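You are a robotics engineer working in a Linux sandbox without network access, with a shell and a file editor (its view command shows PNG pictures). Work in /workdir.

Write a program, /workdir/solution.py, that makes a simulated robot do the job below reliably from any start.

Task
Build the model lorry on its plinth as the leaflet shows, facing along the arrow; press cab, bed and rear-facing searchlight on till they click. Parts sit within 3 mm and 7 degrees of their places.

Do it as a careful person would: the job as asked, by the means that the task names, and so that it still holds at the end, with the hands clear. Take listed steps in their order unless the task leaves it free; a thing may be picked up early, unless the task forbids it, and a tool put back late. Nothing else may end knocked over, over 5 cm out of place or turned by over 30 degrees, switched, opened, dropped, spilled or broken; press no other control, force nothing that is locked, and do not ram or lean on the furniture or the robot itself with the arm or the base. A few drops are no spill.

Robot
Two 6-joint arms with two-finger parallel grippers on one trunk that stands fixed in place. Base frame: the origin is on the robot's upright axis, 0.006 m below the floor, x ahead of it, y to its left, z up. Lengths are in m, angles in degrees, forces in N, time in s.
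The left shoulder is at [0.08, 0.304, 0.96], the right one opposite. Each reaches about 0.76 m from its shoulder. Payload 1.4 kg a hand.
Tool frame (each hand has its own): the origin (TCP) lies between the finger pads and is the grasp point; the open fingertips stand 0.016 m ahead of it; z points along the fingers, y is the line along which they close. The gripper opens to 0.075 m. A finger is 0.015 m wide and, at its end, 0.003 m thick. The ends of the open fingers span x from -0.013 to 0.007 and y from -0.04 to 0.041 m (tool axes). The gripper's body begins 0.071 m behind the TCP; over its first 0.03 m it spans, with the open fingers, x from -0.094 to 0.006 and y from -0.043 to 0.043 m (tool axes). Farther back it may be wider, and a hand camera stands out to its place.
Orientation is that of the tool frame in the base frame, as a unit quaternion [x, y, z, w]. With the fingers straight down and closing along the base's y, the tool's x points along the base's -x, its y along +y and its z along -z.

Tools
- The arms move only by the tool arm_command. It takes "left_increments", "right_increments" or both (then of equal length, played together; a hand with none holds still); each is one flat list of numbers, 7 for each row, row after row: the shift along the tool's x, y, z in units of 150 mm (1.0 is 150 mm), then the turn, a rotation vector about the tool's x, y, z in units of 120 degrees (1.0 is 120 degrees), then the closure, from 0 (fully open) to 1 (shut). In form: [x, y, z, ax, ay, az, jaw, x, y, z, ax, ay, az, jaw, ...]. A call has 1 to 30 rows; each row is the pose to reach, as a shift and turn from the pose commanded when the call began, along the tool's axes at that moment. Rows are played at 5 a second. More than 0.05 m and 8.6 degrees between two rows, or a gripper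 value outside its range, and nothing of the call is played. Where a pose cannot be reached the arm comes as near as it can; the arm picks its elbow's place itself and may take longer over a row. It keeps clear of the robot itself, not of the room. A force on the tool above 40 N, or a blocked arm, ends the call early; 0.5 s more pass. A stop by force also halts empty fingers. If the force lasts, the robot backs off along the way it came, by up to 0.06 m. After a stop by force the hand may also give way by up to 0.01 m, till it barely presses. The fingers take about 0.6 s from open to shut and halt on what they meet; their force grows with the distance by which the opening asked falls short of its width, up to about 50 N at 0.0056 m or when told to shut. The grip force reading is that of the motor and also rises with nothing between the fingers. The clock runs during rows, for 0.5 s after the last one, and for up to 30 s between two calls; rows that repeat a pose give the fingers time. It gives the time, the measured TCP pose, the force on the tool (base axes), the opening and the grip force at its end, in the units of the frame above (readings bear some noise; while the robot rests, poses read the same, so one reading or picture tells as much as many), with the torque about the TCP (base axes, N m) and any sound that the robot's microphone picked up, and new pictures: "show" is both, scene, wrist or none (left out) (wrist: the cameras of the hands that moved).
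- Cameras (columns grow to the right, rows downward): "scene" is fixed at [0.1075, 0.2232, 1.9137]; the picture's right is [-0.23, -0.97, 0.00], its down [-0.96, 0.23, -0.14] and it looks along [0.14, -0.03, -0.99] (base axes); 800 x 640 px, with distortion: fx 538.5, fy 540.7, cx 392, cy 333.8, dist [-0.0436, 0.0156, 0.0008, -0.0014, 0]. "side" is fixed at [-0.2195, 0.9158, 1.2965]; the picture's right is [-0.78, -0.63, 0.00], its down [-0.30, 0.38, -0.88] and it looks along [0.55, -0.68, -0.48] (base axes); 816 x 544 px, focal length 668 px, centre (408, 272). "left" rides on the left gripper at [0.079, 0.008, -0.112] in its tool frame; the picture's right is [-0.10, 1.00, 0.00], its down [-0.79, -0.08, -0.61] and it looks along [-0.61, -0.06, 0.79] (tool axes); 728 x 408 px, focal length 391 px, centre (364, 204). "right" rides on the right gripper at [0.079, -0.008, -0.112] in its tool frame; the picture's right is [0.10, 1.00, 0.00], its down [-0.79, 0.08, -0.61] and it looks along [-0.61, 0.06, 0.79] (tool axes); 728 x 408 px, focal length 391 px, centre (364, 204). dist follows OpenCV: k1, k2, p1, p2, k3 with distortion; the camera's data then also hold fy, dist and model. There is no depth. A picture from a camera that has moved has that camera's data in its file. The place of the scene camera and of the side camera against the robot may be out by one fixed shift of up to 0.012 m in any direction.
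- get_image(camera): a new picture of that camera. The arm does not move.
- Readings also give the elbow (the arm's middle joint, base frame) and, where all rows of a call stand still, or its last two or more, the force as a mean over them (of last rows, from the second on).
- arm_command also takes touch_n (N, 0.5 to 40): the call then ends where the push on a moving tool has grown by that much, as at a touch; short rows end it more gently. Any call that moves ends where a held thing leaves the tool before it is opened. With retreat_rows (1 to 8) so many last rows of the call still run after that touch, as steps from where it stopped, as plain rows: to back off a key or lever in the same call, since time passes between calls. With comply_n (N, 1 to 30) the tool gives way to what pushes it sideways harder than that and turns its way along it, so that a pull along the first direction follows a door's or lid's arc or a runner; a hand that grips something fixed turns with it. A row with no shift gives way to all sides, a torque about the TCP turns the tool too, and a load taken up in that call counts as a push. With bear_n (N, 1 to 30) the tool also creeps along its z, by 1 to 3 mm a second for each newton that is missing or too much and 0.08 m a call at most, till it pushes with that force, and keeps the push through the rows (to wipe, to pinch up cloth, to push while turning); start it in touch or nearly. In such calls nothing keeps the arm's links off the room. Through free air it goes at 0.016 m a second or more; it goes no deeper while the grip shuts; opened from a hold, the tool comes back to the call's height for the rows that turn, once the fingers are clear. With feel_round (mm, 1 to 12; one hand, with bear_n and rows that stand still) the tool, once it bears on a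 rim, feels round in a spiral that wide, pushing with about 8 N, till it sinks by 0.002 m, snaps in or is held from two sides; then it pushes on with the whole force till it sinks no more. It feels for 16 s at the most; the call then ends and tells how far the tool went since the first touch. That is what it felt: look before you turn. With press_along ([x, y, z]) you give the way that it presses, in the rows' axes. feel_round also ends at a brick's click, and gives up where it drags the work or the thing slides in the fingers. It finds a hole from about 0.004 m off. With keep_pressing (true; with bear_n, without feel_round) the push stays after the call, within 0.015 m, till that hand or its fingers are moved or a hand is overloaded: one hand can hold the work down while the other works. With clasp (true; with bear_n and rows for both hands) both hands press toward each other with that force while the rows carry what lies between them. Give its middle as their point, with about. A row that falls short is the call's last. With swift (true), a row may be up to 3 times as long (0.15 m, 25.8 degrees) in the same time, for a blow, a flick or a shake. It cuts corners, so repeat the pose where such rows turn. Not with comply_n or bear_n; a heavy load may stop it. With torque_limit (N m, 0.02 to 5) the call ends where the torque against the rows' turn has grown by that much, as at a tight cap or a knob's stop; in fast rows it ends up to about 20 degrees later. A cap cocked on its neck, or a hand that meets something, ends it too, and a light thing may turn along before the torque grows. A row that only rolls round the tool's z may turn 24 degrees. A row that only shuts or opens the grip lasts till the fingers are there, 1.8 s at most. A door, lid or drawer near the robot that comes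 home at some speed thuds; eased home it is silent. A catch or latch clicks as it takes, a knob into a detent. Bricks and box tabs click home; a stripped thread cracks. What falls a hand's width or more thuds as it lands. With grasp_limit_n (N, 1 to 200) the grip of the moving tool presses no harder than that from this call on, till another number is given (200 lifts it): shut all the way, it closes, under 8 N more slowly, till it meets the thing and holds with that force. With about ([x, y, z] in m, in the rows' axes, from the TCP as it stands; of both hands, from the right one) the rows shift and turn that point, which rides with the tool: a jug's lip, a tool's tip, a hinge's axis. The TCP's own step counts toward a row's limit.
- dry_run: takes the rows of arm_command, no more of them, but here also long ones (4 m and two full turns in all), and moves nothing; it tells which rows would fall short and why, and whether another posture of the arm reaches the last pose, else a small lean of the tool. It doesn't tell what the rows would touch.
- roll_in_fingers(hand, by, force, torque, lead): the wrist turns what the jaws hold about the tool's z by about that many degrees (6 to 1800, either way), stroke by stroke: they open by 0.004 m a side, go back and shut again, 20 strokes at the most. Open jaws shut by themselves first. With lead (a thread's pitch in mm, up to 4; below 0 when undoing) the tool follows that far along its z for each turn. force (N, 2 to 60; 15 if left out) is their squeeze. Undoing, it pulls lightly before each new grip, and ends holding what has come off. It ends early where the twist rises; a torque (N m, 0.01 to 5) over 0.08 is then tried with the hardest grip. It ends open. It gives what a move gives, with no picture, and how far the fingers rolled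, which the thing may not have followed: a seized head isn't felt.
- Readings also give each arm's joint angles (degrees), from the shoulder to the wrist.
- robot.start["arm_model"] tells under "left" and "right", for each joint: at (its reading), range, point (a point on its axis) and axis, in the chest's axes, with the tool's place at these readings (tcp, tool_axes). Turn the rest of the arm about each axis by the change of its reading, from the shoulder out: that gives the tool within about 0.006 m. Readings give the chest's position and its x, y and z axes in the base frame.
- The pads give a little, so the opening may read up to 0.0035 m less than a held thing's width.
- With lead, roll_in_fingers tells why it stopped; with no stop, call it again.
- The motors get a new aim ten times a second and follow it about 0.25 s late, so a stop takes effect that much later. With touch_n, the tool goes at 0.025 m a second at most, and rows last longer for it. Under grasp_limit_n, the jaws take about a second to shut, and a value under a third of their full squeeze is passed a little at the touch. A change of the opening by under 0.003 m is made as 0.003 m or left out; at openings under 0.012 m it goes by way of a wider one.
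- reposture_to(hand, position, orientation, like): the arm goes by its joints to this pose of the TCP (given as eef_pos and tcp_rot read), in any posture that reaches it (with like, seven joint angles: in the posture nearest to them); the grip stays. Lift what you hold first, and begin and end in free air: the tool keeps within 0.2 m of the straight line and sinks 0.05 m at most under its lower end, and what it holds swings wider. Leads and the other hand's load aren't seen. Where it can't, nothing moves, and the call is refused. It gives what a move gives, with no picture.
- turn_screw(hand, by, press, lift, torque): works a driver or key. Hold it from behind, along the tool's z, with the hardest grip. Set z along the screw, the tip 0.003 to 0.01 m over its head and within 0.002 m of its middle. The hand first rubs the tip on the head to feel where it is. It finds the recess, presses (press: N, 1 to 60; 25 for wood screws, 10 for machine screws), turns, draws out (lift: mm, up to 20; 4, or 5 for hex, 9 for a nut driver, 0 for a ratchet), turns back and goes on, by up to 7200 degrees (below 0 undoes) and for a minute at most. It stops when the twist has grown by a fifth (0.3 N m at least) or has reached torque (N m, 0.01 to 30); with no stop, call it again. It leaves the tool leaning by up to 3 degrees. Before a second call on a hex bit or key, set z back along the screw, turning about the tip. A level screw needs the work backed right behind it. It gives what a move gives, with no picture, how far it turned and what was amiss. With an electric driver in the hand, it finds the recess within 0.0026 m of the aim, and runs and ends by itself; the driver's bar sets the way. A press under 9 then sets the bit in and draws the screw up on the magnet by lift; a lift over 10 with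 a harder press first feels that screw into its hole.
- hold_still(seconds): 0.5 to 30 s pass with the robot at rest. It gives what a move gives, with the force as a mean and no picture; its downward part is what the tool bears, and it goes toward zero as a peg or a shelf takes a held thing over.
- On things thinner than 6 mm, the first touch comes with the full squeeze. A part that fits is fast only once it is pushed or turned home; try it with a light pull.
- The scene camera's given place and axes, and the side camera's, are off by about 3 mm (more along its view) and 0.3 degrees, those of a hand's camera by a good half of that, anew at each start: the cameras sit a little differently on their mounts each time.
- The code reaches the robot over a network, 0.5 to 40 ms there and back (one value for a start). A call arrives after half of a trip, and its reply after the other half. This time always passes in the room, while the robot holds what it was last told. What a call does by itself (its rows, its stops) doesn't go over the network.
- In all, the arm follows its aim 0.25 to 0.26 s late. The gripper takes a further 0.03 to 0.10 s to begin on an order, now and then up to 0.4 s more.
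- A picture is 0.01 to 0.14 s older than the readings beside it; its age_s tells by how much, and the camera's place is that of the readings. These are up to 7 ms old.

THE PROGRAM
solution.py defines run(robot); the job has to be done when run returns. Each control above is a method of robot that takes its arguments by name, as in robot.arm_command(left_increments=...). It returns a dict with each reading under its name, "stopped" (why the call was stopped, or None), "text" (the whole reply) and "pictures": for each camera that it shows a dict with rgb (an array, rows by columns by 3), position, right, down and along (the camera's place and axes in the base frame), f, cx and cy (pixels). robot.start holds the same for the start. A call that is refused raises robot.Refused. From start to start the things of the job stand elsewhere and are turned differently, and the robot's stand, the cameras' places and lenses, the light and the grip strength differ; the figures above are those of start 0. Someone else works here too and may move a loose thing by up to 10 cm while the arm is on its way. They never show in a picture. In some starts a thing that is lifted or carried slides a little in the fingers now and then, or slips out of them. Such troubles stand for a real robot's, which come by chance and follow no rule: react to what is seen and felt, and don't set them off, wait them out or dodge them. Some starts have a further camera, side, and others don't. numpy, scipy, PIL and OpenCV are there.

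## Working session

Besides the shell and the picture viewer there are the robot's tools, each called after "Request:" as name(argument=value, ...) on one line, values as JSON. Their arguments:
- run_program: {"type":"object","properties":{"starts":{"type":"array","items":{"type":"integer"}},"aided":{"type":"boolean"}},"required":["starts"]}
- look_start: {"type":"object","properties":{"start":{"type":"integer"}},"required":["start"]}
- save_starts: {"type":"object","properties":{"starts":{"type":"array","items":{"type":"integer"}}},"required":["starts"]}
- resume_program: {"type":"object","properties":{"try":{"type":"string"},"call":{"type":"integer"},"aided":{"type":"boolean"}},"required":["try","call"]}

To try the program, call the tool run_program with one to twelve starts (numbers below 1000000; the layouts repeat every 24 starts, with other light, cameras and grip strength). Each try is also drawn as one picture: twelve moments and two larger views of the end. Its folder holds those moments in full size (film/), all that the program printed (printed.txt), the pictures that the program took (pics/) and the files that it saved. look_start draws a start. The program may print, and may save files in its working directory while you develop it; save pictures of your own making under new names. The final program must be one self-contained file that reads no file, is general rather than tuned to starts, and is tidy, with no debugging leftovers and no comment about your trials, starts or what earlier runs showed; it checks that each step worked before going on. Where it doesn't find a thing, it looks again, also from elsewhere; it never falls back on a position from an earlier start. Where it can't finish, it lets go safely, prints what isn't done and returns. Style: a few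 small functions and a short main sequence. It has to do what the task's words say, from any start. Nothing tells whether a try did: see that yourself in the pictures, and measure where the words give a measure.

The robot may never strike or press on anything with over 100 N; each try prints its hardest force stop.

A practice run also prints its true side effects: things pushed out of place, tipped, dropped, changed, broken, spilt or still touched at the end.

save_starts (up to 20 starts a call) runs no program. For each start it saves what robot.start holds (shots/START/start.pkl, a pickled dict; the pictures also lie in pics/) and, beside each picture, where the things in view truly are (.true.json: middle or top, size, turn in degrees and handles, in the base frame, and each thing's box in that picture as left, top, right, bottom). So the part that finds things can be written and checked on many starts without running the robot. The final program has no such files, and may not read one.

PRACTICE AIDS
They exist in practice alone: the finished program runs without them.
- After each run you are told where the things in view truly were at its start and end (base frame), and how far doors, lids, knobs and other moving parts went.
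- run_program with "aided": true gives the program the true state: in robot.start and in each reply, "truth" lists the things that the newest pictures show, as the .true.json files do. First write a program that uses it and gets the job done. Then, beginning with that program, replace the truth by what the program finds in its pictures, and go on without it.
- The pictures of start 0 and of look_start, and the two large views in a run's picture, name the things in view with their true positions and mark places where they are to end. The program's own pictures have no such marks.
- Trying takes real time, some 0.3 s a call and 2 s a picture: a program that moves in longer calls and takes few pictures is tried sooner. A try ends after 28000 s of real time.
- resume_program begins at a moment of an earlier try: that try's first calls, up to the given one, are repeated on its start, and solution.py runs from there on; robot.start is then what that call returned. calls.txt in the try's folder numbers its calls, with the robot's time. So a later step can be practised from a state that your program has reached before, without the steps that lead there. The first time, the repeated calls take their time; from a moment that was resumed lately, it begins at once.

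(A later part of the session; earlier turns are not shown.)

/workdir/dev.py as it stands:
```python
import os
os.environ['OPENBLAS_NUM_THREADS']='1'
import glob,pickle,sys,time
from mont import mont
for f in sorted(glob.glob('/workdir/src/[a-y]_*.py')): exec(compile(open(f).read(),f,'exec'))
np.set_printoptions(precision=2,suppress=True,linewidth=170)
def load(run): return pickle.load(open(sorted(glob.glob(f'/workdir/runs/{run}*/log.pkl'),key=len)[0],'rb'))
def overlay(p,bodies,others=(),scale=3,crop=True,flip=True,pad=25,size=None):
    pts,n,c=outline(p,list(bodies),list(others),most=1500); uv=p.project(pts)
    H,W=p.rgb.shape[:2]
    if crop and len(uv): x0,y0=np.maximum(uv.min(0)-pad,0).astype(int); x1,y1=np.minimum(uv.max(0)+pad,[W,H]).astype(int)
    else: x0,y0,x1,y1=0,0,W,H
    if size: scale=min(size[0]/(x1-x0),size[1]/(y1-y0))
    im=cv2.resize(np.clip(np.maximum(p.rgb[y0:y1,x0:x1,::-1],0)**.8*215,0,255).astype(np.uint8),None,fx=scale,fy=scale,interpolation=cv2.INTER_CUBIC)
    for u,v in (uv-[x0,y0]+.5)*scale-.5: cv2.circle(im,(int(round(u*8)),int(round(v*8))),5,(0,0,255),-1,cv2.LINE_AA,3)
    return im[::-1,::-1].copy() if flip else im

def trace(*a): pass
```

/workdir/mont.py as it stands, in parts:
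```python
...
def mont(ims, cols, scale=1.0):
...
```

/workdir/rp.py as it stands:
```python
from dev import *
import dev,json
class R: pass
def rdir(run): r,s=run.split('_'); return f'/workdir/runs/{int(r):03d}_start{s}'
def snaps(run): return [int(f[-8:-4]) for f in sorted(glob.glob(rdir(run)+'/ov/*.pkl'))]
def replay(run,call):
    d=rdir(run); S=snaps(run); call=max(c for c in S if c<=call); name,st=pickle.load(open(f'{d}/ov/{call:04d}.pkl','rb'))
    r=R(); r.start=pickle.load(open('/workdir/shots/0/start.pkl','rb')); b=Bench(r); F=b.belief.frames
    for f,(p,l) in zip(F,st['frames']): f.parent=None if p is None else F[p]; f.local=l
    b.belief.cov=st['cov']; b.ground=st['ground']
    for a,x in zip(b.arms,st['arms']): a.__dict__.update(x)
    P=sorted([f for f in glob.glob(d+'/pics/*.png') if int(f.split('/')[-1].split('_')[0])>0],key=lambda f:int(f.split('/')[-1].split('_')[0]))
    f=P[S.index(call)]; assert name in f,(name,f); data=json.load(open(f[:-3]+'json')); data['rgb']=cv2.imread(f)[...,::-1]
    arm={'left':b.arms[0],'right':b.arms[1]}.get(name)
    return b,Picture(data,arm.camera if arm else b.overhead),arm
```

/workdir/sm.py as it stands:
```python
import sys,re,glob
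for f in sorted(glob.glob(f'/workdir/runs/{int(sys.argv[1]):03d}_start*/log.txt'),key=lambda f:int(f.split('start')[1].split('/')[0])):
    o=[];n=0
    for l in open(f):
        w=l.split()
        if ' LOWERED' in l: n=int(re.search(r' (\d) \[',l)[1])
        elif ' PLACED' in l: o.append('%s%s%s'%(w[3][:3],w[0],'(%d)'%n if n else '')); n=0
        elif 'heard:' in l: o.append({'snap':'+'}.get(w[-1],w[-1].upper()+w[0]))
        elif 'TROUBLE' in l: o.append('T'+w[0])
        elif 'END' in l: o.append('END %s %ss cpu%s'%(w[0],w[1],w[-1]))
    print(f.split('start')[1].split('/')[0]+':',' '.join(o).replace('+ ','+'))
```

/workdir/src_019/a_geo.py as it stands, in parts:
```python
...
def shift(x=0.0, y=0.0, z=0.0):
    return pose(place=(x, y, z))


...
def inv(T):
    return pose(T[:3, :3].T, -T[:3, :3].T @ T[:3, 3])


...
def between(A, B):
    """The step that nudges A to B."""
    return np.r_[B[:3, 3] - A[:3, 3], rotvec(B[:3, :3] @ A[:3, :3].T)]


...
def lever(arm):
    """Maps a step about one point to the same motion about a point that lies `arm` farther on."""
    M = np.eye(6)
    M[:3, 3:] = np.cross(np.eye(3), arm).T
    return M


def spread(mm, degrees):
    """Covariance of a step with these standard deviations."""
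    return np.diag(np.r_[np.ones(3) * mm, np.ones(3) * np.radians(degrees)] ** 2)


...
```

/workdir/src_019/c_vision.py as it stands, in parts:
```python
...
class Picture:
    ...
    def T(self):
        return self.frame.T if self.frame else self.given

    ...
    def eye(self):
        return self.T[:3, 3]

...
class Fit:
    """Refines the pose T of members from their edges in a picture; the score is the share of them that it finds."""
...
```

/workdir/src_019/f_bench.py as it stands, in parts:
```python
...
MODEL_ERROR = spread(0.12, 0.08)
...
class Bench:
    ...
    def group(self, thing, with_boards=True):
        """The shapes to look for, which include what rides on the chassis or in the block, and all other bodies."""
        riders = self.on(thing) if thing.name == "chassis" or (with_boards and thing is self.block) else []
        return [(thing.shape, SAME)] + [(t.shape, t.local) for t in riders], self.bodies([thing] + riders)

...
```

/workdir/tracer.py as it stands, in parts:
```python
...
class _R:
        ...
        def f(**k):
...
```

Request:
run_program(starts=[25,26,28,31,35,36,37,38,40,41,42,43])

```text
start 25: the program ran to its end; ended at 1661 s after 1593 calls; force stops 0; side effects: none; picture: runs/019_start25/film.png
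truly, at the start (base frame, m): wheel axle middle [0.447, 0.291, 0.768], turned -84.0 degrees; wheel axle middle [0.526, 0.418, 0.768], turned 82.0 degrees; wheel axle middle [0.536, 0.543, 0.768], turned -153.0 degrees; lorry chassis middle [0.283, 0.43, 0.765], turned -75.0 degrees; model radiator middle [0.258, 0.067, 0.767], turned 108.0 degrees; lorry bonnet middle [0.363, 0.044, 0.765], turned -103.0 degrees; spare wheel middle [0.555, 0.157, 0.754], turned 174.0 degrees; side board middle [0.56, -0.186, 0.769], turned -89.0 degrees; side board middle [0.596, -0.185, 0.769], turned -89.0 degrees; tail board middle [0.632, -0.185, 0.769], turned -89.0 degrees; lorry cab middle [0.433, -0.193, 0.771], turned -6.0 degrees; lorry bed middle [0.3, -0.131, 0.772], turned 69.0 degrees; searchlight middle [0.459, -0.293, 0.765], turned -76.0 degrees; slotted block middle [0.596, -0.185, 0.756], turned -89.0 degrees
truly, at the end (base frame, m): wheel axle middle [0.447, 0.168, 0.782], turned -86.0 degrees; wheel axle middle [0.46, 0.004, 0.782], turned 95.0 degrees; wheel axle middle [0.456, 0.052, 0.782], turned -86.0 degrees; lorry chassis middle [0.453, 0.096, 0.794], turned -85.0 degrees; model radiator middle [0.444, 0.197, 0.822], turned -85.0 degrees; lorry bonnet middle [0.447, 0.164, 0.82], turned -85.0 degrees; spare wheel middle [0.46, 0.012, 0.825], turned 157.0 degrees; side board middle [0.498, 0.037, 0.832], turned -85.0 degrees; side board middle [0.418, 0.03, 0.832], turned -85.0 degrees; tail board middle [0.464, -0.023, 0.832], turned 5.0 degrees; lorry cab middle [0.451, 0.119, 0.835], turned -85.0 degrees; lorry bed middle [0.458, 0.03, 0.827], turned -85.0 degrees; searchlight middle [0.457, 0.052, 0.864], turned -85.0 degrees
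The lorry is built.

start 26: the program ran to its end; ended at 1526 s after 1559 calls; force stops 0; side effects: none; picture: runs/019_start26/film.png
truly, at the start (base frame, m): wheel axle middle [0.561, 0.188, 0.759], turned 67.0 degrees; wheel axle middle [0.48, 0.278, 0.759], turned -98.0 degrees; wheel axle middle [0.475, 0.385, 0.759], turned -166.0 degrees; lorry chassis middle [0.329, 0.327, 0.755], turned -84.0 degrees; model radiator middle [0.454, -0.306, 0.758], turned 28.0 degrees; lorry bonnet middle [0.37, -0.345, 0.756], turned -14.0 degrees; spare wheel middle [0.585, 0.279, 0.745], turned 75.0 degrees; side board middle [0.528, -0.266, 0.76], turned -75.0 degrees; side board middle [0.563, -0.256, 0.76], turned -75.0 degrees; tail board middle [0.597, -0.247, 0.76], turned -75.0 degrees; lorry cab middle [0.586, -0.449, 0.761], turned 123.0 degrees; lorry bed middle [0.359, -0.064, 0.763], turned 74.0 degrees; searchlight middle [0.341, -0.244, 0.755], turned 135.0 degrees; slotted block middle [0.563, -0.256, 0.746], turned -75.0 degrees
truly, at the end (base frame, m): wheel axle middle [0.51, 0.11, 0.773], turned 94.0 degrees; wheel axle middle [0.52, -0.053, 0.773], turned -86.0 degrees; wheel axle middle [0.517, -0.006, 0.773], turned -86.0 degrees; lorry chassis middle [0.514, 0.038, 0.784], turned -86.0 degrees; model radiator middle [0.507, 0.14, 0.813], turned -86.0 degrees; lorry bonnet middle [0.509, 0.108, 0.811], turned -86.0 degrees; spare wheel middle [0.519, -0.045, 0.816], turned 27.0 degrees; side board middle [0.478, -0.027, 0.823], turned 93.0 degrees; side board middle [0.558, -0.022, 0.823], turned 93.0 degrees; tail board middle [0.521, -0.08, 0.823], turned 3.0 degrees; lorry cab middle [0.512, 0.062, 0.826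], turned -86.0 degrees; lorry bed middle [0.518, -0.027, 0.818], turned -87.0 degrees; searchlight middle [0.517, -0.006, 0.855], turned -87.0 degrees
The lorry is built.

start 28: the program ran to its end; ended at 1601 s after 1471 calls; force stops 0; side effects: none; picture: runs/019_start28/film.png
truly, at the start (base frame, m): wheel axle middle [0.392, -0.114, 0.761], turned -122.0 degrees; wheel axle middle [0.751, 0.241, 0.761], turned 173.0 degrees; wheel axle middle [0.618, 0.121, 0.761], turned 24.0 degrees; lorry chassis middle [0.536, 0.345, 0.758], turned -84.0 degrees; model radiator middle [0.416, -0.482, 0.76], turned 94.0 degrees; lorry bonnet middle [0.637, -0.17, 0.758], turned -136.0 degrees; spare wheel middle [0.485, 0.128, 0.747], turned -151.0 degrees; side board middle [0.505, -0.342, 0.762], turned -90.0 degrees; side board middle [0.541, -0.342, 0.762], turned -90.0 degrees; tail board middle [0.577, -0.343, 0.762], turned -90.0 degrees; lorry cab middle [0.52, -0.471, 0.764], turned 157.0 degrees; lorry bed middle [0.399, -0.26, 0.765], turned -65.0 degrees; searchlight middle [0.295, -0.419, 0.758], turned -113.0 degrees; slotted block middle [0.541, -0.342, 0.749], turned -90.0 degrees
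truly, at the end (base frame, m): wheel axle middle [0.532, -0.166, 0.775], turned 79.0 degrees; wheel axle middle [0.542, -0.118, 0.775], turned -98.0 degrees; wheel axle middle [0.564, -0.005, 0.775], turned 79.0 degrees; lorry chassis middle [0.551, -0.075, 0.787], turned -101.0 degrees; model radiator middle [0.57, 0.025, 0.815], turned -101.0 degrees; lorry bonnet middle [0.564, -0.007, 0.813], turned -101.0 degrees; spare wheel middle [0.534, -0.158, 0.818], turned -167.0 degrees; side board middle [0.5, -0.129, 0.825], turned 79.0 degrees; side board middle [0.578, -0.145, 0.825], turned 79.0 degrees; tail board middle [0.528, -0.193, 0.825], turned -11.0 degrees; lorry cab middle [0.555, -0.052, 0.828], turned -102.0 degrees; lorry bed middle [0.538, -0.139, 0.82], turned -101.0 degrees; searchlight middle [0.543, -0.119, 0.857], turned -101.0 degrees
Setback: the right arm was stopped: stopped in row 16 (right hand): the held thing left the tool; the commanded pose is now the measured one
Setback: no way to bring the axle to its place
Setback: no way to bring the axle to its place
Setback: no way to bring the axle to its place
The lorry is built.

start 31: the program ran to its end; ended at 1340 s after 1270 calls; force stops 0; side effects: none; picture: runs/019_start31/film.png
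truly, at the start (base frame, m): wheel axle middle [0.309, 0.032, 0.764], turned -143.0 degrees; wheel axle middle [0.504, 0.312, 0.764], turned 126.0 degrees; wheel axle middle [0.484, 0.212, 0.764], turned -74.0 degrees; lorry chassis middle [0.319, 0.26, 0.761], turned -93.0 degrees; model radiator middle [0.465, -0.287, 0.763], turned 166.0 degrees; lorry bonnet middle [0.58, -0.373, 0.761], turned 70.0 degrees; spare wheel middle [0.237, -0.092, 0.75], turned -178.0 degrees; side board middle [0.364, -0.418, 0.765], turned -79.0 degrees; side board middle [0.4, -0.411, 0.765], turned -79.0 degrees; tail board middle [0.435, -0.404, 0.765], turned -79.0 degrees; lorry cab middle [0.301, -0.537, 0.767], turned -174.0 degrees; lorry bed middle [0.196, -0.467, 0.768], turned 94.0 degrees; searchlight middle [0.292, -0.162, 0.761], turned -8.0 degrees; slotted block middle [0.4, -0.411, 0.752], turned -79.0 degrees
truly, at the end (base frame, m): wheel axle middle [0.444, -0.024, 0.778], turned -96.0 degrees; wheel axle middle [0.431, -0.139, 0.778], turned 84.0 degrees; wheel axle middle [0.426, -0.186, 0.778], turned -96.0 degrees; lorry chassis middle [0.436, -0.095, 0.79], turned -97.0 degrees; model radiator middle [0.447, 0.007, 0.818], turned -97.0 degrees; lorry bonnet middle [0.443, -0.026, 0.816], turned 83.0 degrees; spare wheel middle [0.425, -0.178, 0.821], turned 63.0 degrees; side board middle [0.388, -0.153, 0.828], turned 83.0 degrees; side board middle [0.468, -0.162, 0.828], turned 83.0 degrees; tail board middle [0.421, -0.213, 0.828], turned -6.0 degrees; lorry cab middle [0.438, -0.071, 0.831], turned -95.0 degrees; lorry bed middle [0.428, -0.16, 0.823], turned -97.0 degrees; searchlight middle [0.431, -0.138, 0.86], turned -97.0 degrees
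Setback: the axle is not where it was
The lorry is built.

start 35: the program ran to its end; ended at 1575 s after 1511 calls; force stops 0; side effects: none; picture: runs/019_start35/film.png
truly, at the start (base frame, m): wheel axle middle [0.431, 0.237, 0.757], turned -105.0 degrees; wheel axle middle [0.317, 0.318, 0.757], turned 86.0 degrees; wheel axle middle [0.54, 0.362, 0.757], turned -7.0 degrees; lorry chassis middle [0.279, 0.145, 0.753], turned 80.0 degrees; model radiator middle [0.52, -0.144, 0.756], turned 51.0 degrees; lorry bonnet middle [0.333, -0.362, 0.754], turned -93.0 degrees; spare wheel middle [0.534, 0.195, 0.743], turned -65.0 degrees; side board middle [0.394, -0.285, 0.758], turned -111.0 degrees; side board middle [0.427, -0.298, 0.758], turned -111.0 degrees; tail board middle [0.461, -0.311, 0.758], turned -111.0 degrees; lorry cab middle [0.297, -0.219, 0.759], turned -157.0 degrees; lorry bed middle [0.269, -0.062, 0.761], turned -169.0 degrees; searchlight middle [0.396, -0.131, 0.754], turned -154.0 degrees; slotted block middle [0.427, -0.298, 0.744], turned -111.0 degrees; leaflet middle [0.686, 0.047, 0.868], turned -92.0 degrees
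truly, at the end (base frame, m): wheel axle middle [0.426, 0.115, 0.771], turned -90.0 degrees; wheel axle middle [0.425, -0.049, 0.771], turned 90.0 degrees; wheel axle middle [0.426, -0.001, 0.771], turned -90.0 degrees; lorry chassis middle [0.425, 0.043, 0.782], turned -90.0 degrees; model radiator middle [0.426, 0.146, 0.811], turned -91.0 degrees; lorry bonnet middle [0.425, 0.112, 0.809], turned 90.0 degrees; spare wheel middle [0.425, -0.041, 0.814], turned -83.0 degrees; side board middle [0.465, -0.02, 0.821], turned -90.0 degrees; side board middle [0.385, -0.02, 0.821], turned -91.0 degrees; tail board middle [0.424, -0.077, 0.821], turned 180.0 degrees; lorry cab middle [0.425, 0.067, 0.824], turned -91.0 degrees; lorry bed middle [0.425, -0.022, 0.816], turned -90.0 degrees; searchlight middle [0.425, -0.001, 0.853], turned -93.0 degrees
The lorry is built.

start 36: the program ran to its end; ended at 1494 s after 1529 calls; force stops 0; side effects: none; picture: runs/019_start36/film.png
truly, at the start (base frame, m): wheel axle middle [0.538, 0.208, 0.756], turned -167.0 degrees; wheel axle middle [0.55, 0.337, 0.756], turned -37.0 degrees; wheel axle middle [0.426, 0.373, 0.756], turned 85.0 degrees; lorry chassis middle [0.355, 0.078, 0.753], turned -99.0 degrees; model radiator middle [0.297, -0.525, 0.755], turned 84.0 degrees; lorry bonnet middle [0.738, -0.313, 0.753], turned 96.0 degrees; spare wheel middle [0.615, 0.069, 0.742], turned -104.0 degrees; side board middle [0.589, -0.285, 0.757], turned -108.0 degrees; side board middle [0.623, -0.296, 0.757], turned -108.0 degrees; tail board middle [0.658, -0.307, 0.757], turned -108.0 degrees; lorry cab middle [0.492, -0.472, 0.759], turned -40.0 degrees; lorry bed middle [0.308, -0.304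, 0.76], turned 100.0 degrees; searchlight middle [0.514, -0.337, 0.753], turned -90.0 degrees
truly, at the end (base frame, m): wheel axle middle [0.503, 0.049, 0.77], turned -95.0 degrees; wheel axle middle [0.488, -0.114, 0.77], turned -95.0 degrees; wheel axle middle [0.493, -0.067, 0.77], turned 85.0 degrees; lorry chassis middle [0.496, -0.023, 0.782], turned -95.0 degrees; model radiator middle [0.505, 0.079, 0.81], turned -95.0 degrees; lorry bonnet middle [0.502, 0.046, 0.808], turned 85.0 degrees; spare wheel middle [0.489, -0.106, 0.813], turned -114.0 degrees; side board middle [0.531, -0.09, 0.82], turned 85.0 degrees; side board middle [0.452, -0.082, 0.82], turned 85.0 degrees; tail board middle [0.486, -0.142, 0.82], turned -5.0 degrees; lorry cab middle [0.499, 0.0, 0.823], turned -95.0 degrees; lorry bed middle [0.491, -0.088, 0.815], turned -95.0 degrees; searchlight middle [0.493, -0.067, 0.852], turned -96.0 degrees
The lorry is built.

start 37: the program ran to its end; ended at 1481 s after 1349 calls; force stops 0; side effects: none; picture: runs/019_start37/film.png
truly, at the start (base frame, m): wheel axle middle [0.508, 0.054, 0.757], turned 22.0 degrees; wheel axle middle [0.447, 0.311, 0.757], turned -170.0 degrees; wheel axle middle [0.329, 0.268, 0.757], turned 148.0 degrees; lorry chassis middle [0.212, 0.233, 0.753], turned -83.0 degrees; model radiator middle [0.5, -0.143, 0.756], turned -32.0 degrees; lorry bonnet middle [0.247, -0.034, 0.754], turned -141.0 degrees; spare wheel middle [0.251, 0.068, 0.743], turned 50.0 degrees; side board middle [0.37, -0.366, 0.758], turned -87.0 degrees; side board middle [0.406, -0.364, 0.758], turned -87.0 degrees; tail board middle [0.442, -0.363, 0.758], turned -87.0 degrees; lorry cab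 middle [0.602, -0.401, 0.76], turned 83.0 degrees; lorry bed middle [0.283, -0.222, 0.761], turned 19.0 degrees; searchlight middle [0.354, -0.495, 0.754], turned -155.0 degrees; slotted block middle [0.406, -0.364, 0.744], turned -87.0 degrees; leaflet middle [0.679, 0.013, 0.869], turned -87.0 degrees
truly, at the end (base frame, m): wheel axle middle [0.392, 0.037, 0.771], turned 93.0 degrees; wheel axle middle [0.398, -0.079, 0.771], turned -87.0 degrees; wheel axle middle [0.401, -0.127, 0.771], turned 93.0 degrees; lorry chassis middle [0.396, -0.035, 0.782], turned -87.0 degrees; model radiator middle [0.39, 0.067, 0.811], turned -87.0 degrees; lorry bonnet middle [0.392, 0.034, 0.809], turned -87.0 degrees; spare wheel middle [0.4, -0.118, 0.814], turned -95.0 degrees; side board middle [0.359, -0.1, 0.821], turned 93.0 degrees; side board middle [0.439, -0.096, 0.821], turned 93.0 degrees; tail board middle [0.402, -0.154, 0.821], turned 3.0 degrees; lorry cab middle [0.394, -0.011, 0.824], turned -86.0 degrees; lorry bed middle [0.399, -0.1, 0.816], turned -87.0 degrees; searchlight middle [0.398, -0.079, 0.853], turned -87.0 degrees
The lorry is built.

start 38: the program ran to its end; ended at 1603 s after 1541 calls; force stops 0; side effects: none; picture: runs/019_start38/film.png
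truly, at the start (base frame, m): wheel axle middle [0.476, 0.592, 0.759], turned -67.0 degrees; wheel axle middle [0.418, 0.419, 0.759], turned -177.0 degrees; wheel axle middle [0.257, 0.635, 0.759], turned -27.0 degrees; lorry chassis middle [0.292, 0.357, 0.755], turned -92.0 degrees; model radiator middle [0.441, -0.351, 0.758], turned 157.0 degrees; lorry bonnet middle [0.612, -0.221, 0.756], turned -2.0 degrees; spare wheel middle [0.512, -0.023, 0.745], turned -51.0 degrees; side board middle [0.498, -0.121, 0.76], turned -101.0 degrees; side board middle [0.534, -0.128, 0.76], turned -101.0 degrees; tail board middle [0.569, -0.134, 0.76], turned -101.0 degrees; lorry cab middle [0.323, -0.192, 0.761], turned 83.0 degrees; lorry bed middle [0.322, 0.121, 0.763], turned 175.0 degrees; searchlight middle [0.314, -0.085, 0.755], turned 74.0 degrees; leaflet middle [0.676, 0.265, 0.87], turned -98.0 degrees; slotted block middle [0.534, -0.128, 0.746], turned -101.0 degrees
truly, at the end (base frame, m): wheel axle middle [0.468, 0.1, 0.773], turned -81.0 degrees; wheel axle middle [0.444, 0.262, 0.773], turned 99.0 degrees; wheel axle middle [0.461, 0.147, 0.773], turned -81.0 degrees; lorry chassis middle [0.454, 0.19, 0.784], turned -81.0 degrees; model radiator middle [0.438, 0.292, 0.813], turned -81.0 degrees; lorry bonnet middle [0.443, 0.259, 0.811], turned 99.0 degrees; spare wheel middle [0.467, 0.108, 0.816], turned -69.0 degrees; side board middle [0.503, 0.134, 0.823], turned -81.0 degrees; side board middle [0.424, 0.122, 0.823], turned -81.0 degrees; tail board middle [0.471, 0.073, 0.823], turned -171.0 degrees; lorry cab middle [0.45, 0.214, 0.826], turned -81.0 degrees; lorry bed middle [0.464, 0.126, 0.818], turned -81.0 degrees; searchlight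 middle [0.461, 0.147, 0.855], turned -81.0 degrees
The lorry is built.

start 40: the program ran to its end; ended at 1549 s after 1489 calls; force stops 0; side effects: none; picture: runs/019_start40/film.png
truly, at the start (base frame, m): wheel axle middle [0.62, 0.234, 0.769], turned 145.0 degrees; wheel axle middle [0.515, 0.223, 0.769], turned 23.0 degrees; wheel axle middle [0.654, 0.359, 0.769], turned 11.0 degrees; lorry chassis middle [0.384, 0.278, 0.765], turned -81.0 degrees; model radiator middle [0.586, -0.177, 0.768], turned 163.0 degrees; lorry bonnet middle [0.452, -0.158, 0.766], turned -92.0 degrees; spare wheel middle [0.417, 0.112, 0.755], turned 170.0 degrees; side board middle [0.584, -0.3, 0.77], turned -111.0 degrees; side board middle [0.618, -0.313, 0.77], turned -111.0 degrees; tail board middle [0.652, -0.326, 0.77], turned -111.0 degrees; lorry cab middle [0.429, -0.404, 0.772], turned -145.0 degrees; lorry bed middle [0.389, -0.001, 0.773], turned 22.0 degrees; searchlight middle [0.602, -0.427, 0.766], turned -132.0 degrees
truly, at the end (base frame, m): wheel axle middle [0.557, -0.101, 0.783], turned 92.0 degrees; wheel axle middle [0.552, 0.063, 0.783], turned 92.0 degrees; wheel axle middle [0.555, -0.052, 0.783], turned -88.0 degrees; lorry chassis middle [0.554, -0.009, 0.795], turned -88.0 degrees; model radiator middle [0.55, 0.093, 0.823], turned -88.0 degrees; lorry bonnet middle [0.551, 0.06, 0.821], turned -88.0 degrees; spare wheel middle [0.557, -0.093, 0.826], turned 162.0 degrees; side board middle [0.596, -0.071, 0.833], turned -89.0 degrees; side board middle [0.516, -0.073, 0.833], turned -88.0 degrees; tail board middle [0.557, -0.128, 0.833], turned -178.0 degrees; lorry cab middle [0.553, 0.015, 0.836],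 turned -88.0 degrees; lorry bed middle [0.556, -0.074, 0.828], turned -88.0 degrees; searchlight middle [0.555, -0.053, 0.865], turned -88.0 degrees
Setback: no way to bring the side board to its place
Setback: no way to bring the side board to its place
The lorry is built.

start 41: the program ran to its end; ended at 1571 s after 1473 calls; force stops 0; side effects: none; picture: runs/019_start41/film.png
truly, at the start (base frame, m): wheel axle middle [0.515, 0.211, 0.757], turned -100.0 degrees; wheel axle middle [0.672, 0.279, 0.757], turned 51.0 degrees; wheel axle middle [0.629, 0.39, 0.757], turned 104.0 degrees; lorry chassis middle [0.353, 0.407, 0.753], turned -100.0 degrees; model radiator middle [0.255, -0.367, 0.756], turned -162.0 degrees; lorry bonnet middle [0.428, -0.372, 0.754], turned 146.0 degrees; spare wheel middle [0.358, 0.036, 0.743], turned -109.0 degrees; side board middle [0.369, -0.233, 0.758], turned -76.0 degrees; side board middle [0.404, -0.225, 0.758], turned -76.0 degrees; tail board middle [0.439, -0.216, 0.758], turned -76.0 degrees; lorry cab middle [0.235, -0.219, 0.759], turned 157.0 degrees; lorry bed middle [0.264, -0.07, 0.761], turned 0.0 degrees; searchlight middle [0.34, -0.369, 0.753], turned 6.0 degrees; slotted block middle [0.404, -0.225, 0.744], turned -76.0 degrees; leaflet middle [0.731, -0.029, 0.868], turned -106.0 degrees
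truly, at the end (base frame, m): wheel axle middle [0.473, 0.111, 0.771], turned -102.0 degrees; wheel axle middle [0.439, -0.049, 0.771], turned 78.0 degrees; wheel axle middle [0.449, -0.002, 0.771], turned 78.0 degrees; lorry chassis middle [0.458, 0.041, 0.782], turned -102.0 degrees; model radiator middle [0.479, 0.141, 0.811], turned -103.0 degrees; lorry bonnet middle [0.472, 0.109, 0.809], turned -102.0 degrees; spare wheel middle [0.44, -0.041, 0.814], turned 53.0 degrees; side board middle [0.405, -0.011, 0.821], turned -102.0 degrees; side board middle [0.484, -0.029, 0.821], turned 78.0 degrees; tail board middle [0.433, -0.075, 0.821], turned -12.0 degrees; lorry cab middle [0.463, 0.064, 0.824], turned -102.0 degrees; lorry bed middle [0.444, -0.023, 0.816], turned -102.0 degrees; searchlight middle [0.449, -0.002, 0.853], turned -102.0 degrees
The lorry is built.

start 42: the program ran to its end; ended at 1706 s after 1612 calls; force stops 0; side effects: none; picture: runs/019_start42/film.png
truly, at the start (base frame, m): wheel axle middle [0.631, 0.179, 0.77], turned 67.0 degrees; wheel axle middle [0.561, 0.279, 0.77], turned 86.0 degrees; wheel axle middle [0.595, 0.424, 0.77], turned 112.0 degrees; lorry chassis middle [0.422, 0.114, 0.766], turned 75.0 degrees; model radiator middle [0.564, -0.176, 0.769], turned -52.0 degrees; lorry bonnet middle [0.297, 0.017, 0.767], turned -81.0 degrees; spare wheel middle [0.631, 0.026, 0.756], turned -151.0 degrees; side board middle [0.518, -0.3, 0.771], turned -104.0 degrees; side board middle [0.553, -0.308, 0.771], turned -104.0 degrees; tail board middle [0.588, -0.317, 0.771], turned -104.0 degrees; lorry cab middle [0.34, -0.345, 0.773], turned 52.0 degrees; lorry bed middle [0.309, -0.2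, 0.774], turned 148.0 degrees; searchlight middle [0.296, -0.053, 0.767], turned 91.0 degrees; slotted block middle [0.553, -0.308, 0.757], turned -104.0 degrees
truly, at the end (base frame, m): wheel axle middle [0.521, 0.047, 0.784], turned 77.0 degrees; wheel axle middle [0.483, -0.112, 0.784], turned 77.0 degrees; wheel axle middle [0.494, -0.065, 0.784], turned 77.0 degrees; lorry chassis middle [0.504, -0.022, 0.795], turned -103.0 degrees; model radiator middle [0.528, 0.077, 0.824], turned -104.0 degrees; lorry bonnet middle [0.52, 0.045, 0.822], turned -103.0 degrees; spare wheel middle [0.484, -0.105, 0.827], turned 13.0 degrees; side board middle [0.528, -0.094, 0.834], turned -104.0 degrees; side board middle [0.451, -0.074, 0.834], turned 76.0 degrees; tail board middle [0.476, -0.139, 0.834], turned -14.0 degrees; lorry cab middle [0.509, 0.0, 0.837], turned -104.0 degrees; lorry bed middle [0.489, -0.086, 0.829], turned -104.0 degrees; searchlight middle [0.494, -0.065, 0.866], turned -104.0 degrees
Setback: the searchlight is not where it was
Setback: no way to bring the searchlight to its place
Setback: the searchlight is not where it was
The lorry is built.

start 43: the program ran to its end; ended at 1419 s after 1308 calls; force stops 0; side effects: none; picture: runs/019_start43/film.png
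truly, at the start (base frame, m): wheel axle middle [0.639, -0.016, 0.767], turned -96.0 degrees; wheel axle middle [0.458, 0.056, 0.767], turned -95.0 degrees; wheel axle middle [0.623, 0.158, 0.767], turned -26.0 degrees; lorry chassis middle [0.462, 0.261, 0.764], turned -119.0 degrees; model radiator middle [0.566, -0.327, 0.766], turned -94.0 degrees; lorry bonnet middle [0.277, -0.555, 0.764], turned -22.0 degrees; spare wheel middle [0.367, -0.075, 0.753], turned 84.0 degrees; side board middle [0.489, -0.412, 0.768], turned -125.0 degrees; side board middle [0.518, -0.432, 0.768], turned -125.0 degrees; tail board middle [0.548, -0.453, 0.768], turned -125.0 degrees; lorry cab middle [0.47, -0.572, 0.77], turned -120.0 degrees; lorry bed middle [0.364, -0.413, 0.771], turned 32.0 degrees; searchlight middle [0.374, -0.241, 0.764], turned -5.0 degrees; slotted block middle [0.518, -0.432, 0.755], turned -125.0 degrees
truly, at the end (base frame, m): wheel axle middle [0.536, -0.086, 0.781], turned -102.0 degrees; wheel axle middle [0.501, -0.246, 0.781], turned -102.0 degrees; wheel axle middle [0.511, -0.199, 0.781], turned -102.0 degrees; lorry chassis middle [0.52, -0.156, 0.793], turned -102.0 degrees; model radiator middle [0.541, -0.056, 0.821], turned -103.0 degrees; lorry bonnet middle [0.535, -0.088, 0.819], turned 77.0 degrees; spare wheel middle [0.501, -0.238, 0.824], turned -78.0 degrees; side board middle [0.546, -0.226, 0.831], turned 78.0 degrees; side board middle [0.467, -0.209, 0.831], turned -103.0 degrees; tail board middle [0.494, -0.272, 0.831], turned -13.0 degrees; lorry cab middle [0.525, -0.133, 0.834], turned -102.0 degrees; lorry bed middle [0.506, -0.22, 0.826], turned -103.0 degrees; searchlight middle [0.511, -0.199, 0.863], turned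 -103.0 degrees
Setback: the fingers do not get round the searchlight
The lorry is built.
```

```bash
cd /workdir; python3 sm.py 19; for s in 25 26 28 31 35 36 37 38 40 41 42 43; do echo -n "$s "; grep PLACED runs/019_start$s/log.txt | tail -9 | sed 's/.*lorry \(\[[^]]*\]\).*/\1/' | tr -s ' ' | tr '\n' ' '; echo; done
```

```text
25: axl118 axl161 axl212 cha263 bon312 rad361 +cab452 +bed555 spa606 sid699 sid752 tai819(1) +sea876 END 943 1695s cpu141
26: axl107 axl165(1) axl210 cha262 bon326 rad444(1) +cab538 +bed633 spa686 sid752 sid810 tai859 +sea915 END 925 1627s cpu108
28: axl97 T120 T128 T133 axl175 T182 axl240 cha335 bon393 rad483(1) +cab564 +bed612 spa663 sid720 sid777 tai826 +sea872 END 880 1610s cpu113
31: T56 axl100 axl159 axl207 cha256 bon307 rad365 +cab429 +bed484 spa531 sid581 sid629 tai672 +sea756 END 763 1414s cpu96
35: axl112 axl196(1) axl262(1) cha313 bon359 rad447 +cab503 +bed571 spa629 sid700 sid771 tai825 +sea880 END 896 1638s cpu110
36: axl85 axl148(1) axl196 cha249 bon298 rad354 +cab450 +bed520 spa582 sid684 sid744 tai794 +sea847 END 908 1587s cpu125
37: axl108 axl155 axl204 cha258 bon309 rad366 +cab468 +bed525 spa574 sid633 sid687 tai737 +sea790 END 805 1492s cpu112
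38: axl92 axl146 axl194 cha243 bon330 rad419 +cab509 +bed568 spa621 sid682 sid742 tai796 +sea901 END 911 1638s cpu112
40: axl111 axl153 axl200 cha249 bon298 rad392 +cab447 +bed505 spa558 T576 T584 sid662 sid732 tai779 +sea873 END 885 1602s cpu117
41: axl91 axl146 axl218(1) cha271 bon321 rad404 +cab469 +bed539 spa605 sid680 sid732 tai784 +sea869 END 876 1571s cpu107
42: axl133 axl180 axl243(1) cha326 bon380 rad482 +cab548 +bed606 spa656 sid727 sid788 tai848 T861 T873 T884 +sea936 END 951 1729s cpu134
43: axl84 axl140 axl194 cha248 bon296 rad353 +cab415 +bed477 spa525 sid584 sid635 tai685 T710 +sea773 END 782 1460s cpu104
25 [-1.1 1.2 0.4] [-1.1 1.5 0.4] [-1.6 2.2 0.1] [-2.1 1.6 0.2] [-2.3 1.7 -0. ] [-2.8 1.6 0. ] [-2.4 1.3 0.3] [-2.9 1.1 0.4] [-2. 0.9 0.7] 
26 [-0.6 1.7 0.3] [-1.5 1.8 0.3] [-1.3 1.9 0.2] [-1.1 2. -0. ] [-1.5 1.2 0.1] [-0.4 1.3 -0. ] [-1.6 2. 0. ] [-1.8 1.7 0. ] [-1. 1.7 0.1] 
28 [-0.9 1. 0.2] [-0.2 0.5 0.7] [-0.3 1.3 0.2] [0.5 1.5 0.1] [-0.4 1.5 0.1] [-0.3 2.9 0.2] [-0.7 0.9 -0.2] [-1.5 0.2 -0.1] [-0.2 0.3 -0. ] 
31 [0.7 1.6 0.2] [0.8 1.3 0.3] [0.3 1.5 0.2] [0.5 1.2 0. ] [ 0.1 1.3 -0.2] [-0.5 0.7 -0.3] [-0.7 1.8 -0.1] [-0.8 1.6 -0.2] [-1.1 1.3 -0.1] 
35 [1. 0.8 0. ] [0.8 1.2 0.1] [-0.1 1.9 0.2] [-0.1 1.7 -0.1] [-0.5 1.6 -0.2] [-0.3 1.2 -0.1] [-0.8 1.1 -0.1] [-1.2 1.7 0. ] [-0.6 1.5 0.1] 
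36 [-0.5 1.7 0.1] [-0.5 1.3 -0. ] [-0.9 1.5 0.2] [-0. 0.9 0.1] [-1.9 1.4 -0.2] [-1.3 1.8 0.4] [-2.9 -0.6 0.3] [-2.9 0.5 0.2] [-2.3 0.1 0.4] 
37 [-1.1 1.9 0.1] [-1.3 1.8 0.3] [-1.7 1.5 0.1] [-0.8 0.8 0.5] [-1.4 1.3 0.3] [-2.3 0.9 0.3] [-2.7 0.8 0.1] [-2.5 1.3 0.2] [-1.8 0.8 0.1] 
38 [0.1 1.2 0.4] [-0.4 1.6 0.4] [0.4 1.6 0.1] [ 0.4 1.6 -0.1] [-0.3 1.6 0. ] [-0.8 1.3 0. ] [-0.8 1.6 0.1] [-1.3 1.2 -0.1] [-1.6 1.2 0.1] 
40 [-0.7 0.9 0.3] [-2.4 1.8 -0.1] [-1.6 1.4 0.1] [-0.6 1.3 -0.1] [-0.8 0.8 -0.3] [ 0.5 0. -0.1] [ 0.1 -3.3 0.2] [-1.4 -0.9 0.2] [-0.7 -0.9 0.5] 
41 [-0.1 1. 0.1] [0.2 1.3 0.4] [-0.7 1.9 0.2] [0.2 1.4 0.5] [-1. 0.9 0.1] [-1.2 0.9 0. ] [-1.5 1.2 0.1] [-1.4 2.7 0.1] [-1.1 2.3 0.2] 
42 [-0.4 1.4 -0.3] [-2. 1.6 -0.7] [-1.7 1.9 -0.1] [-0.4 2.1 -0.2] [-1.1 1.9 -0.4] [-0. 2.4 -0.3] [-0.9 0.8 -0.5] [-1. 1.7 -0.7] [-1.2 1.3 -0.8] 
43 [-0.3 1.2 0.3] [0.2 1.6 0.3] [0.4 1.2 0.3] [-0.3 1.9 0.2] [-1.1 2. -0.1] [-0.9 1.8 -0.1] [-1.3 1.6 -0. ] [-1.7 1.6 -0. ] [-0.5 1.5 0.1] 
```

View /workdir/runs/019_start42/film.png

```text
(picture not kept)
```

```bash
cd /workdir && cat > off.py <<'E'
from rp import *
import re
run=sys.argv[1]
for d in sorted(glob.glob(f'runs/{int(run):03d}_start*'),key=lambda f:int(f.split('start')[1])):
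    r=run+'_'+d.split('start')[1]; L=open(d+'/log.txt').read(); out=[]
    for name in sys.argv[2:]:
        cs=[int(m[1]) for m in re.finditer(r'(\d+) +\d+ PLACED '+name,L)]
        if not cs: continue
        S=[c for c in snaps(r) if c<=cs[-1]][-(2 if name=='chassis' else 4):]; I=np.eye(3)*1e-3; v=np.zeros(3); each=[]
        for c in S:
            b,p,a=replay(r,c); P,C=b['plinth'],b['chassis']
            fc=Fit(p,*b.group(C)[:1],C.T,spread(1,.3),b.group(C)[1]); fp=Fit(p,b.group(P)[0],P.T,spread(2,.3),b.group(P)[1])
            if min(fc.score,fp.score)<.45 or min(fc.count,fp.count)<60: continue
            Tp=fp.T@shift(0,0,40.4); M=lever(Tp[:3,3]-fp.T[:3,3]); K=np.kron(np.eye(2),P.T[:3,:3].T)
            x=K@between(Tp,fc.T); cov=K@(fc.cov+M@fp.cov@M.T+2*MODEL_ERROR)@K.T+spread((0,0,.3),(.1,.1,0))
            W=np.linalg.inv(cov); k=[0,1,5]; I+=W[np.ix_(k,k)]; v+=(W@x)[k]; each.append(np.linalg.solve(W[np.ix_(k,k)],(W@x)[k])[:2])
        out.append('%s %s±%.1f'%(name[:3],(np.linalg.solve(I,v)*(1,1,57.3)).round(1),np.std(each,0).max() if each else 9))
    print(r,*out)
E
python3 off.py 19 chassis cab spare searchlight
```

```text
19_25 cha [-1.3  0.6 -0.2]±0.4 cab [-1.7  0.8  0.2]±0.0 spa [-1.7  1.3 -0. ]±0.4 sea [-2.1  0.5  0.6]±0.2
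19_26 cha [-0.7  1.4 -0.1]±0.3 cab [-1.2  0.9  0.3]±0.1 spa [-1.6  1.1 -0.1]±0.4 sea [-0.7  1.4  0.1]±0.1
19_28 cha [-0.   0.5 -0. ]±0.4 cab [-0.8  0.6  0.2]±0.1 spa [-0.5  1.2  0.1]±0.0 sea [0. 0. 0.]±9.0
19_31 cha [ 0.8  0.8 -0.1]±0.3 cab [-0.1  1.1  0.3]±0.1 spa [-0.6  1.3 -0.3]±0.4 sea [-0.9  1.5 -0. ]±0.0
19_35 cha [ 0.5  0.3 -0.2]±0.4 cab [-0.3  1.5  0.3]±0.0 spa [ 0.   1.5 -0.1]±0.2 sea [-0.   1.4  0.2]±0.0
19_36 cha [-1.   1.3  0. ]±0.3 cab [-1.5  1.5  0.2]±0.3 spa [-1.6  1.3 -0.1]±0.4 sea [-2.2  0.9  0.4]±0.0
19_37 cha [-1.1  1.6  0. ]±0.4 cab [-2.   1.4  0.1]±0.4 spa [-1.8  1.9  0.3]±0.1 sea [-1.1  1.3 -0.2]±0.0
19_38 cha [ 0.1  0.1 -0.4]±0.2 cab [0.1 1.2 0.2]±0.1 spa [-0.2  1.7  0.1]±0.6 sea [-1.1  1.5 -0. ]±0.6
19_40 cha [ 0.8  0.  -0. ]±0.0 cab [0. 0. 0.]±9.0 spa [-1.6  1.1 -0.3]±0.1 sea [-1.1 -0.4  0.7]±0.0
19_41 cha [-0.4  0.7  0.1]±0.4 cab [-1.4  0.7  0.2]±0.2 spa [-1.8  1.5  0.1]±0.4 sea [-0.9  1.2  0.1]±0.1
19_42 cha [0.2 1.7 0. ]±0.4 cab [-1.1  0.8 -0.1]±0.1 spa [-1.2  1.3 -0.3]±0.1 sea [-0.7  0.3 -0.7]±0.1
19_43 cha [-0.2  0.7  0.2]±0.0 cab [-0.3  0.3  0.4]±0.1 spa [-1.6  1.4 -0.1]±0.4 sea [-0.3  1.5  0.1]±0.9
```

```bash
cd /workdir && ls shots/0/pics runs/019_start25 runs/019_start25/film; python3 -c "
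import json
d=json.load(open('shots/0/pics/000_scene.true.json'))
print(type(d), d.keys() if isinstance(d,dict) else '')
L=d if isinstance(d,list) else d[list(d)[0]]
print(L[0]); print(L[3]); print([x['name'] for x in L]); print(set(k for x in L for k in x))
"; cat lay.py; head -c 600 runs/019_start25/printed.txt
```

```text
runs/019_start25:
calls.txt
data.pkl
film
film.png
log.txt
ov
pics
printed.txt
solution.py

runs/019_start25/film:
00_0s.png
01_80s.png
02_140s.png
03_263s.png
04_450s.png
05_592s.png
06_767s.png
07_878s.png
08_1137s.png
09_1427s.png
10_1547s.png
11_1661s.png

shots/0/pics:
000_left.json
000_left.png
000_left.true.json
000_right.json
000_right.png
000_right.true.json
000_scene.json
000_scene.png
000_scene.true.json
000_side.json
000_side.png
000_side.true.json
<class 'dict'> dict_keys(['time_s', 'things'])
import json,glob,pickle,numpy as np
def things(s):
    out=[]
    for f in sorted(glob.glob(f'shots/{s}/pics/*.true.json')):
        for t in json.load(open(f))['things']:
            if not any(o['name']==t['name'] and o['centre']==t['centre'] for o in out): out.append(t)
    return out
if __name__=='__main__':
  names=['lorry chassis','model radiator','lorry bonnet','spare wheel','lorry cab','lorry bed','searchlight','slotted block','leaflet']
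  print(names)
  for s in range(24):
    T=things(s)
    row=[]
    for n in names:
        t=[t for t in T if t['name']==n]
        if not t: row.append('-'); continue
        t=t[0]
        row.append('%d,%d,%d'%(t['centre'][0]*100,t['centre'][1]*100,t['yaw'])+(('t%d'%t['tilt']) if t['tilt']>3 else ''))
    print(s,'z%.3f'%[t for t in T if t['name']=='wheel axle'][0]['foot_top_z'][0],' | '.join(row))
  import collections
  sz=collections.defaultdict(set)
  for s in range(24):
    for t in things(s): sz[t['name']].add(tuple(t['size']))
  print(dict(sz))
The lorry is built.Traceback (most recent call last):
  File "<string>", line 6, in <module>
    print(L[0]); print(L[3]); print([x['name'] for x in L]); print(set(k for x in L for k in x))
          ~^^^
TypeError: 'float' object is not subscriptable
```

```bash
cd /workdir && python3 -c "
import json
L=json.load(open('shots/0/pics/000_scene.true.json'))['things']
print(L[0]); print(set(x['name'] for x in L)); print(set(k for x in L for k in x))
"; cat > t18.py <<'E'
from rp import *
import re
ims=[]
for r in ('19_37','19_35'):
  L=open(rdir(r)+'/log.txt').read()
  for name in ('axle','cab'):
    c=[int(m[1]) for m in re.finditer(r'(\d+) +\d+ PLACED '+name,L)][-1]
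    for c in [x for x in snaps(r) if x<=c][-2:]:
        b,p,a=replay(r,c); P=b['plinth']; m,o=b.group(P); f=Fit(p,m,P.T,spread(2,.3),o)
        ims.append(overlay(p,[(P.shape,f.T)],o,size=(960,540)))
cv2.imwrite('v/a.png',mont(ims[:4],2))
E
python3 t18.py; grep -h "PLACED axle" runs/019*/log.txt | sed 's/.*False//' | tr -s ' ' | tr '\n' ' '
```

```text
{'name': 'wheel axle', 'centre': [0.264, 0.182, 0.767], 'size': [0.042, 0.098, 0.042], 'yaw': 6.0, 'tilt': 0, 'foot_top_z': [0.746, 0.788], 'box': [365, 315, 414, 348]}
{'lorry cab', 'slotted block', 'lorry bed', 'model radiator', 'tail board', 'wheel axle', 'leaflet', 'searchlight', 'lorry chassis', 'side board', 'spare wheel', 'lorry bonnet'}
{'name', 'centre', 'box', 'tilt', 'size', 'yaw', 'foot_top_z'}
 [-0.4 -0.3 1.6 -1.9 -0.2 -0.3]  [ 0.8 -0. -0.1 0.1 -0.5 0.1]  [-2.1 -0.5 2.1 -2. -0.4 -0.5]  [-0.7 -0.9 2. -2.1 -0.1 -0.1]  [ 0.6 0.5 0.2 -0. -0.4 0.2]  [-1.4 0.1 0.3 -0. -0.4 0. ]  [-1.6 1.1 0.3 -0.1 0. -0.2]  [-1.5 0.5 0.5 -0. -0. -0.1]  [-1.1 0.1 0.2 -0. 0.7 -0.1]  [ 0.5 -0.3 0.2 -0. -0.1 0.4]  [-0.4 -0.6 0. 0. 1. 0.3]  [ 1.1 0.2 0.5 -0.1 -0.2 -0. ]  [-0.1 0.8 -0.1 0.3 -0.4 0.1]  [ 0.2 1. 0.4 0.2 -0.7 -0.3]  [-0.6 -0.4 2. -1.8 -0.1 0. ]  [ 0.5 0.6 -0.1 -0. 0.5 0.2]  [-1. 0.3 0.1 0.1 -0.2 -0. ]  [-1.5 0.4 0.3 -0. 0.6 -0.2]  [-1.4 -0.5 2. -2. 0.2 0.2]  [-0.8 0.1 0.2 0.1 0.1 0.9]  [-1.3 0.6 0.3 0.1 -0.1 0.4]  [-0.2 0.7 -0.1 0.3 0.3 0.1]  [ 0. 1.2 1.4 0.2 -0.5 0.6]  [-0.4 0.3 0.6 0.2 -0.9 0.1]  [-1.5 0.2 0.1 -0. 0.3 -0. ]  [-1.2 0.5 0.1 0.1 -0.3 -0.2]  [-0.5 0.2 0. 0. -0.2 -0.1]  [-0.4 0.4 0.3 0.1 -0.1 -0. ]  [-1.5 0.4 0.1 -0. -0.4 0. ]  [ 0.7 0.6 0.4 -0.1 -0.1 0.1]  [ 0.1 0. 0. 0. -0.2 0.5]  [-1.1 0.4 0.1 0. 0.3 -0.1]  [ 1. -0.3 0.5 -0. -0.4 0. ]  [-1.3 0.1 0.1 -0. -0.1 0.1]  [-1.5 0.4 0.4 0.1 -0.5 -0.1]  [-0.1 1. 0.4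 0.1 0. 0.1] 
```

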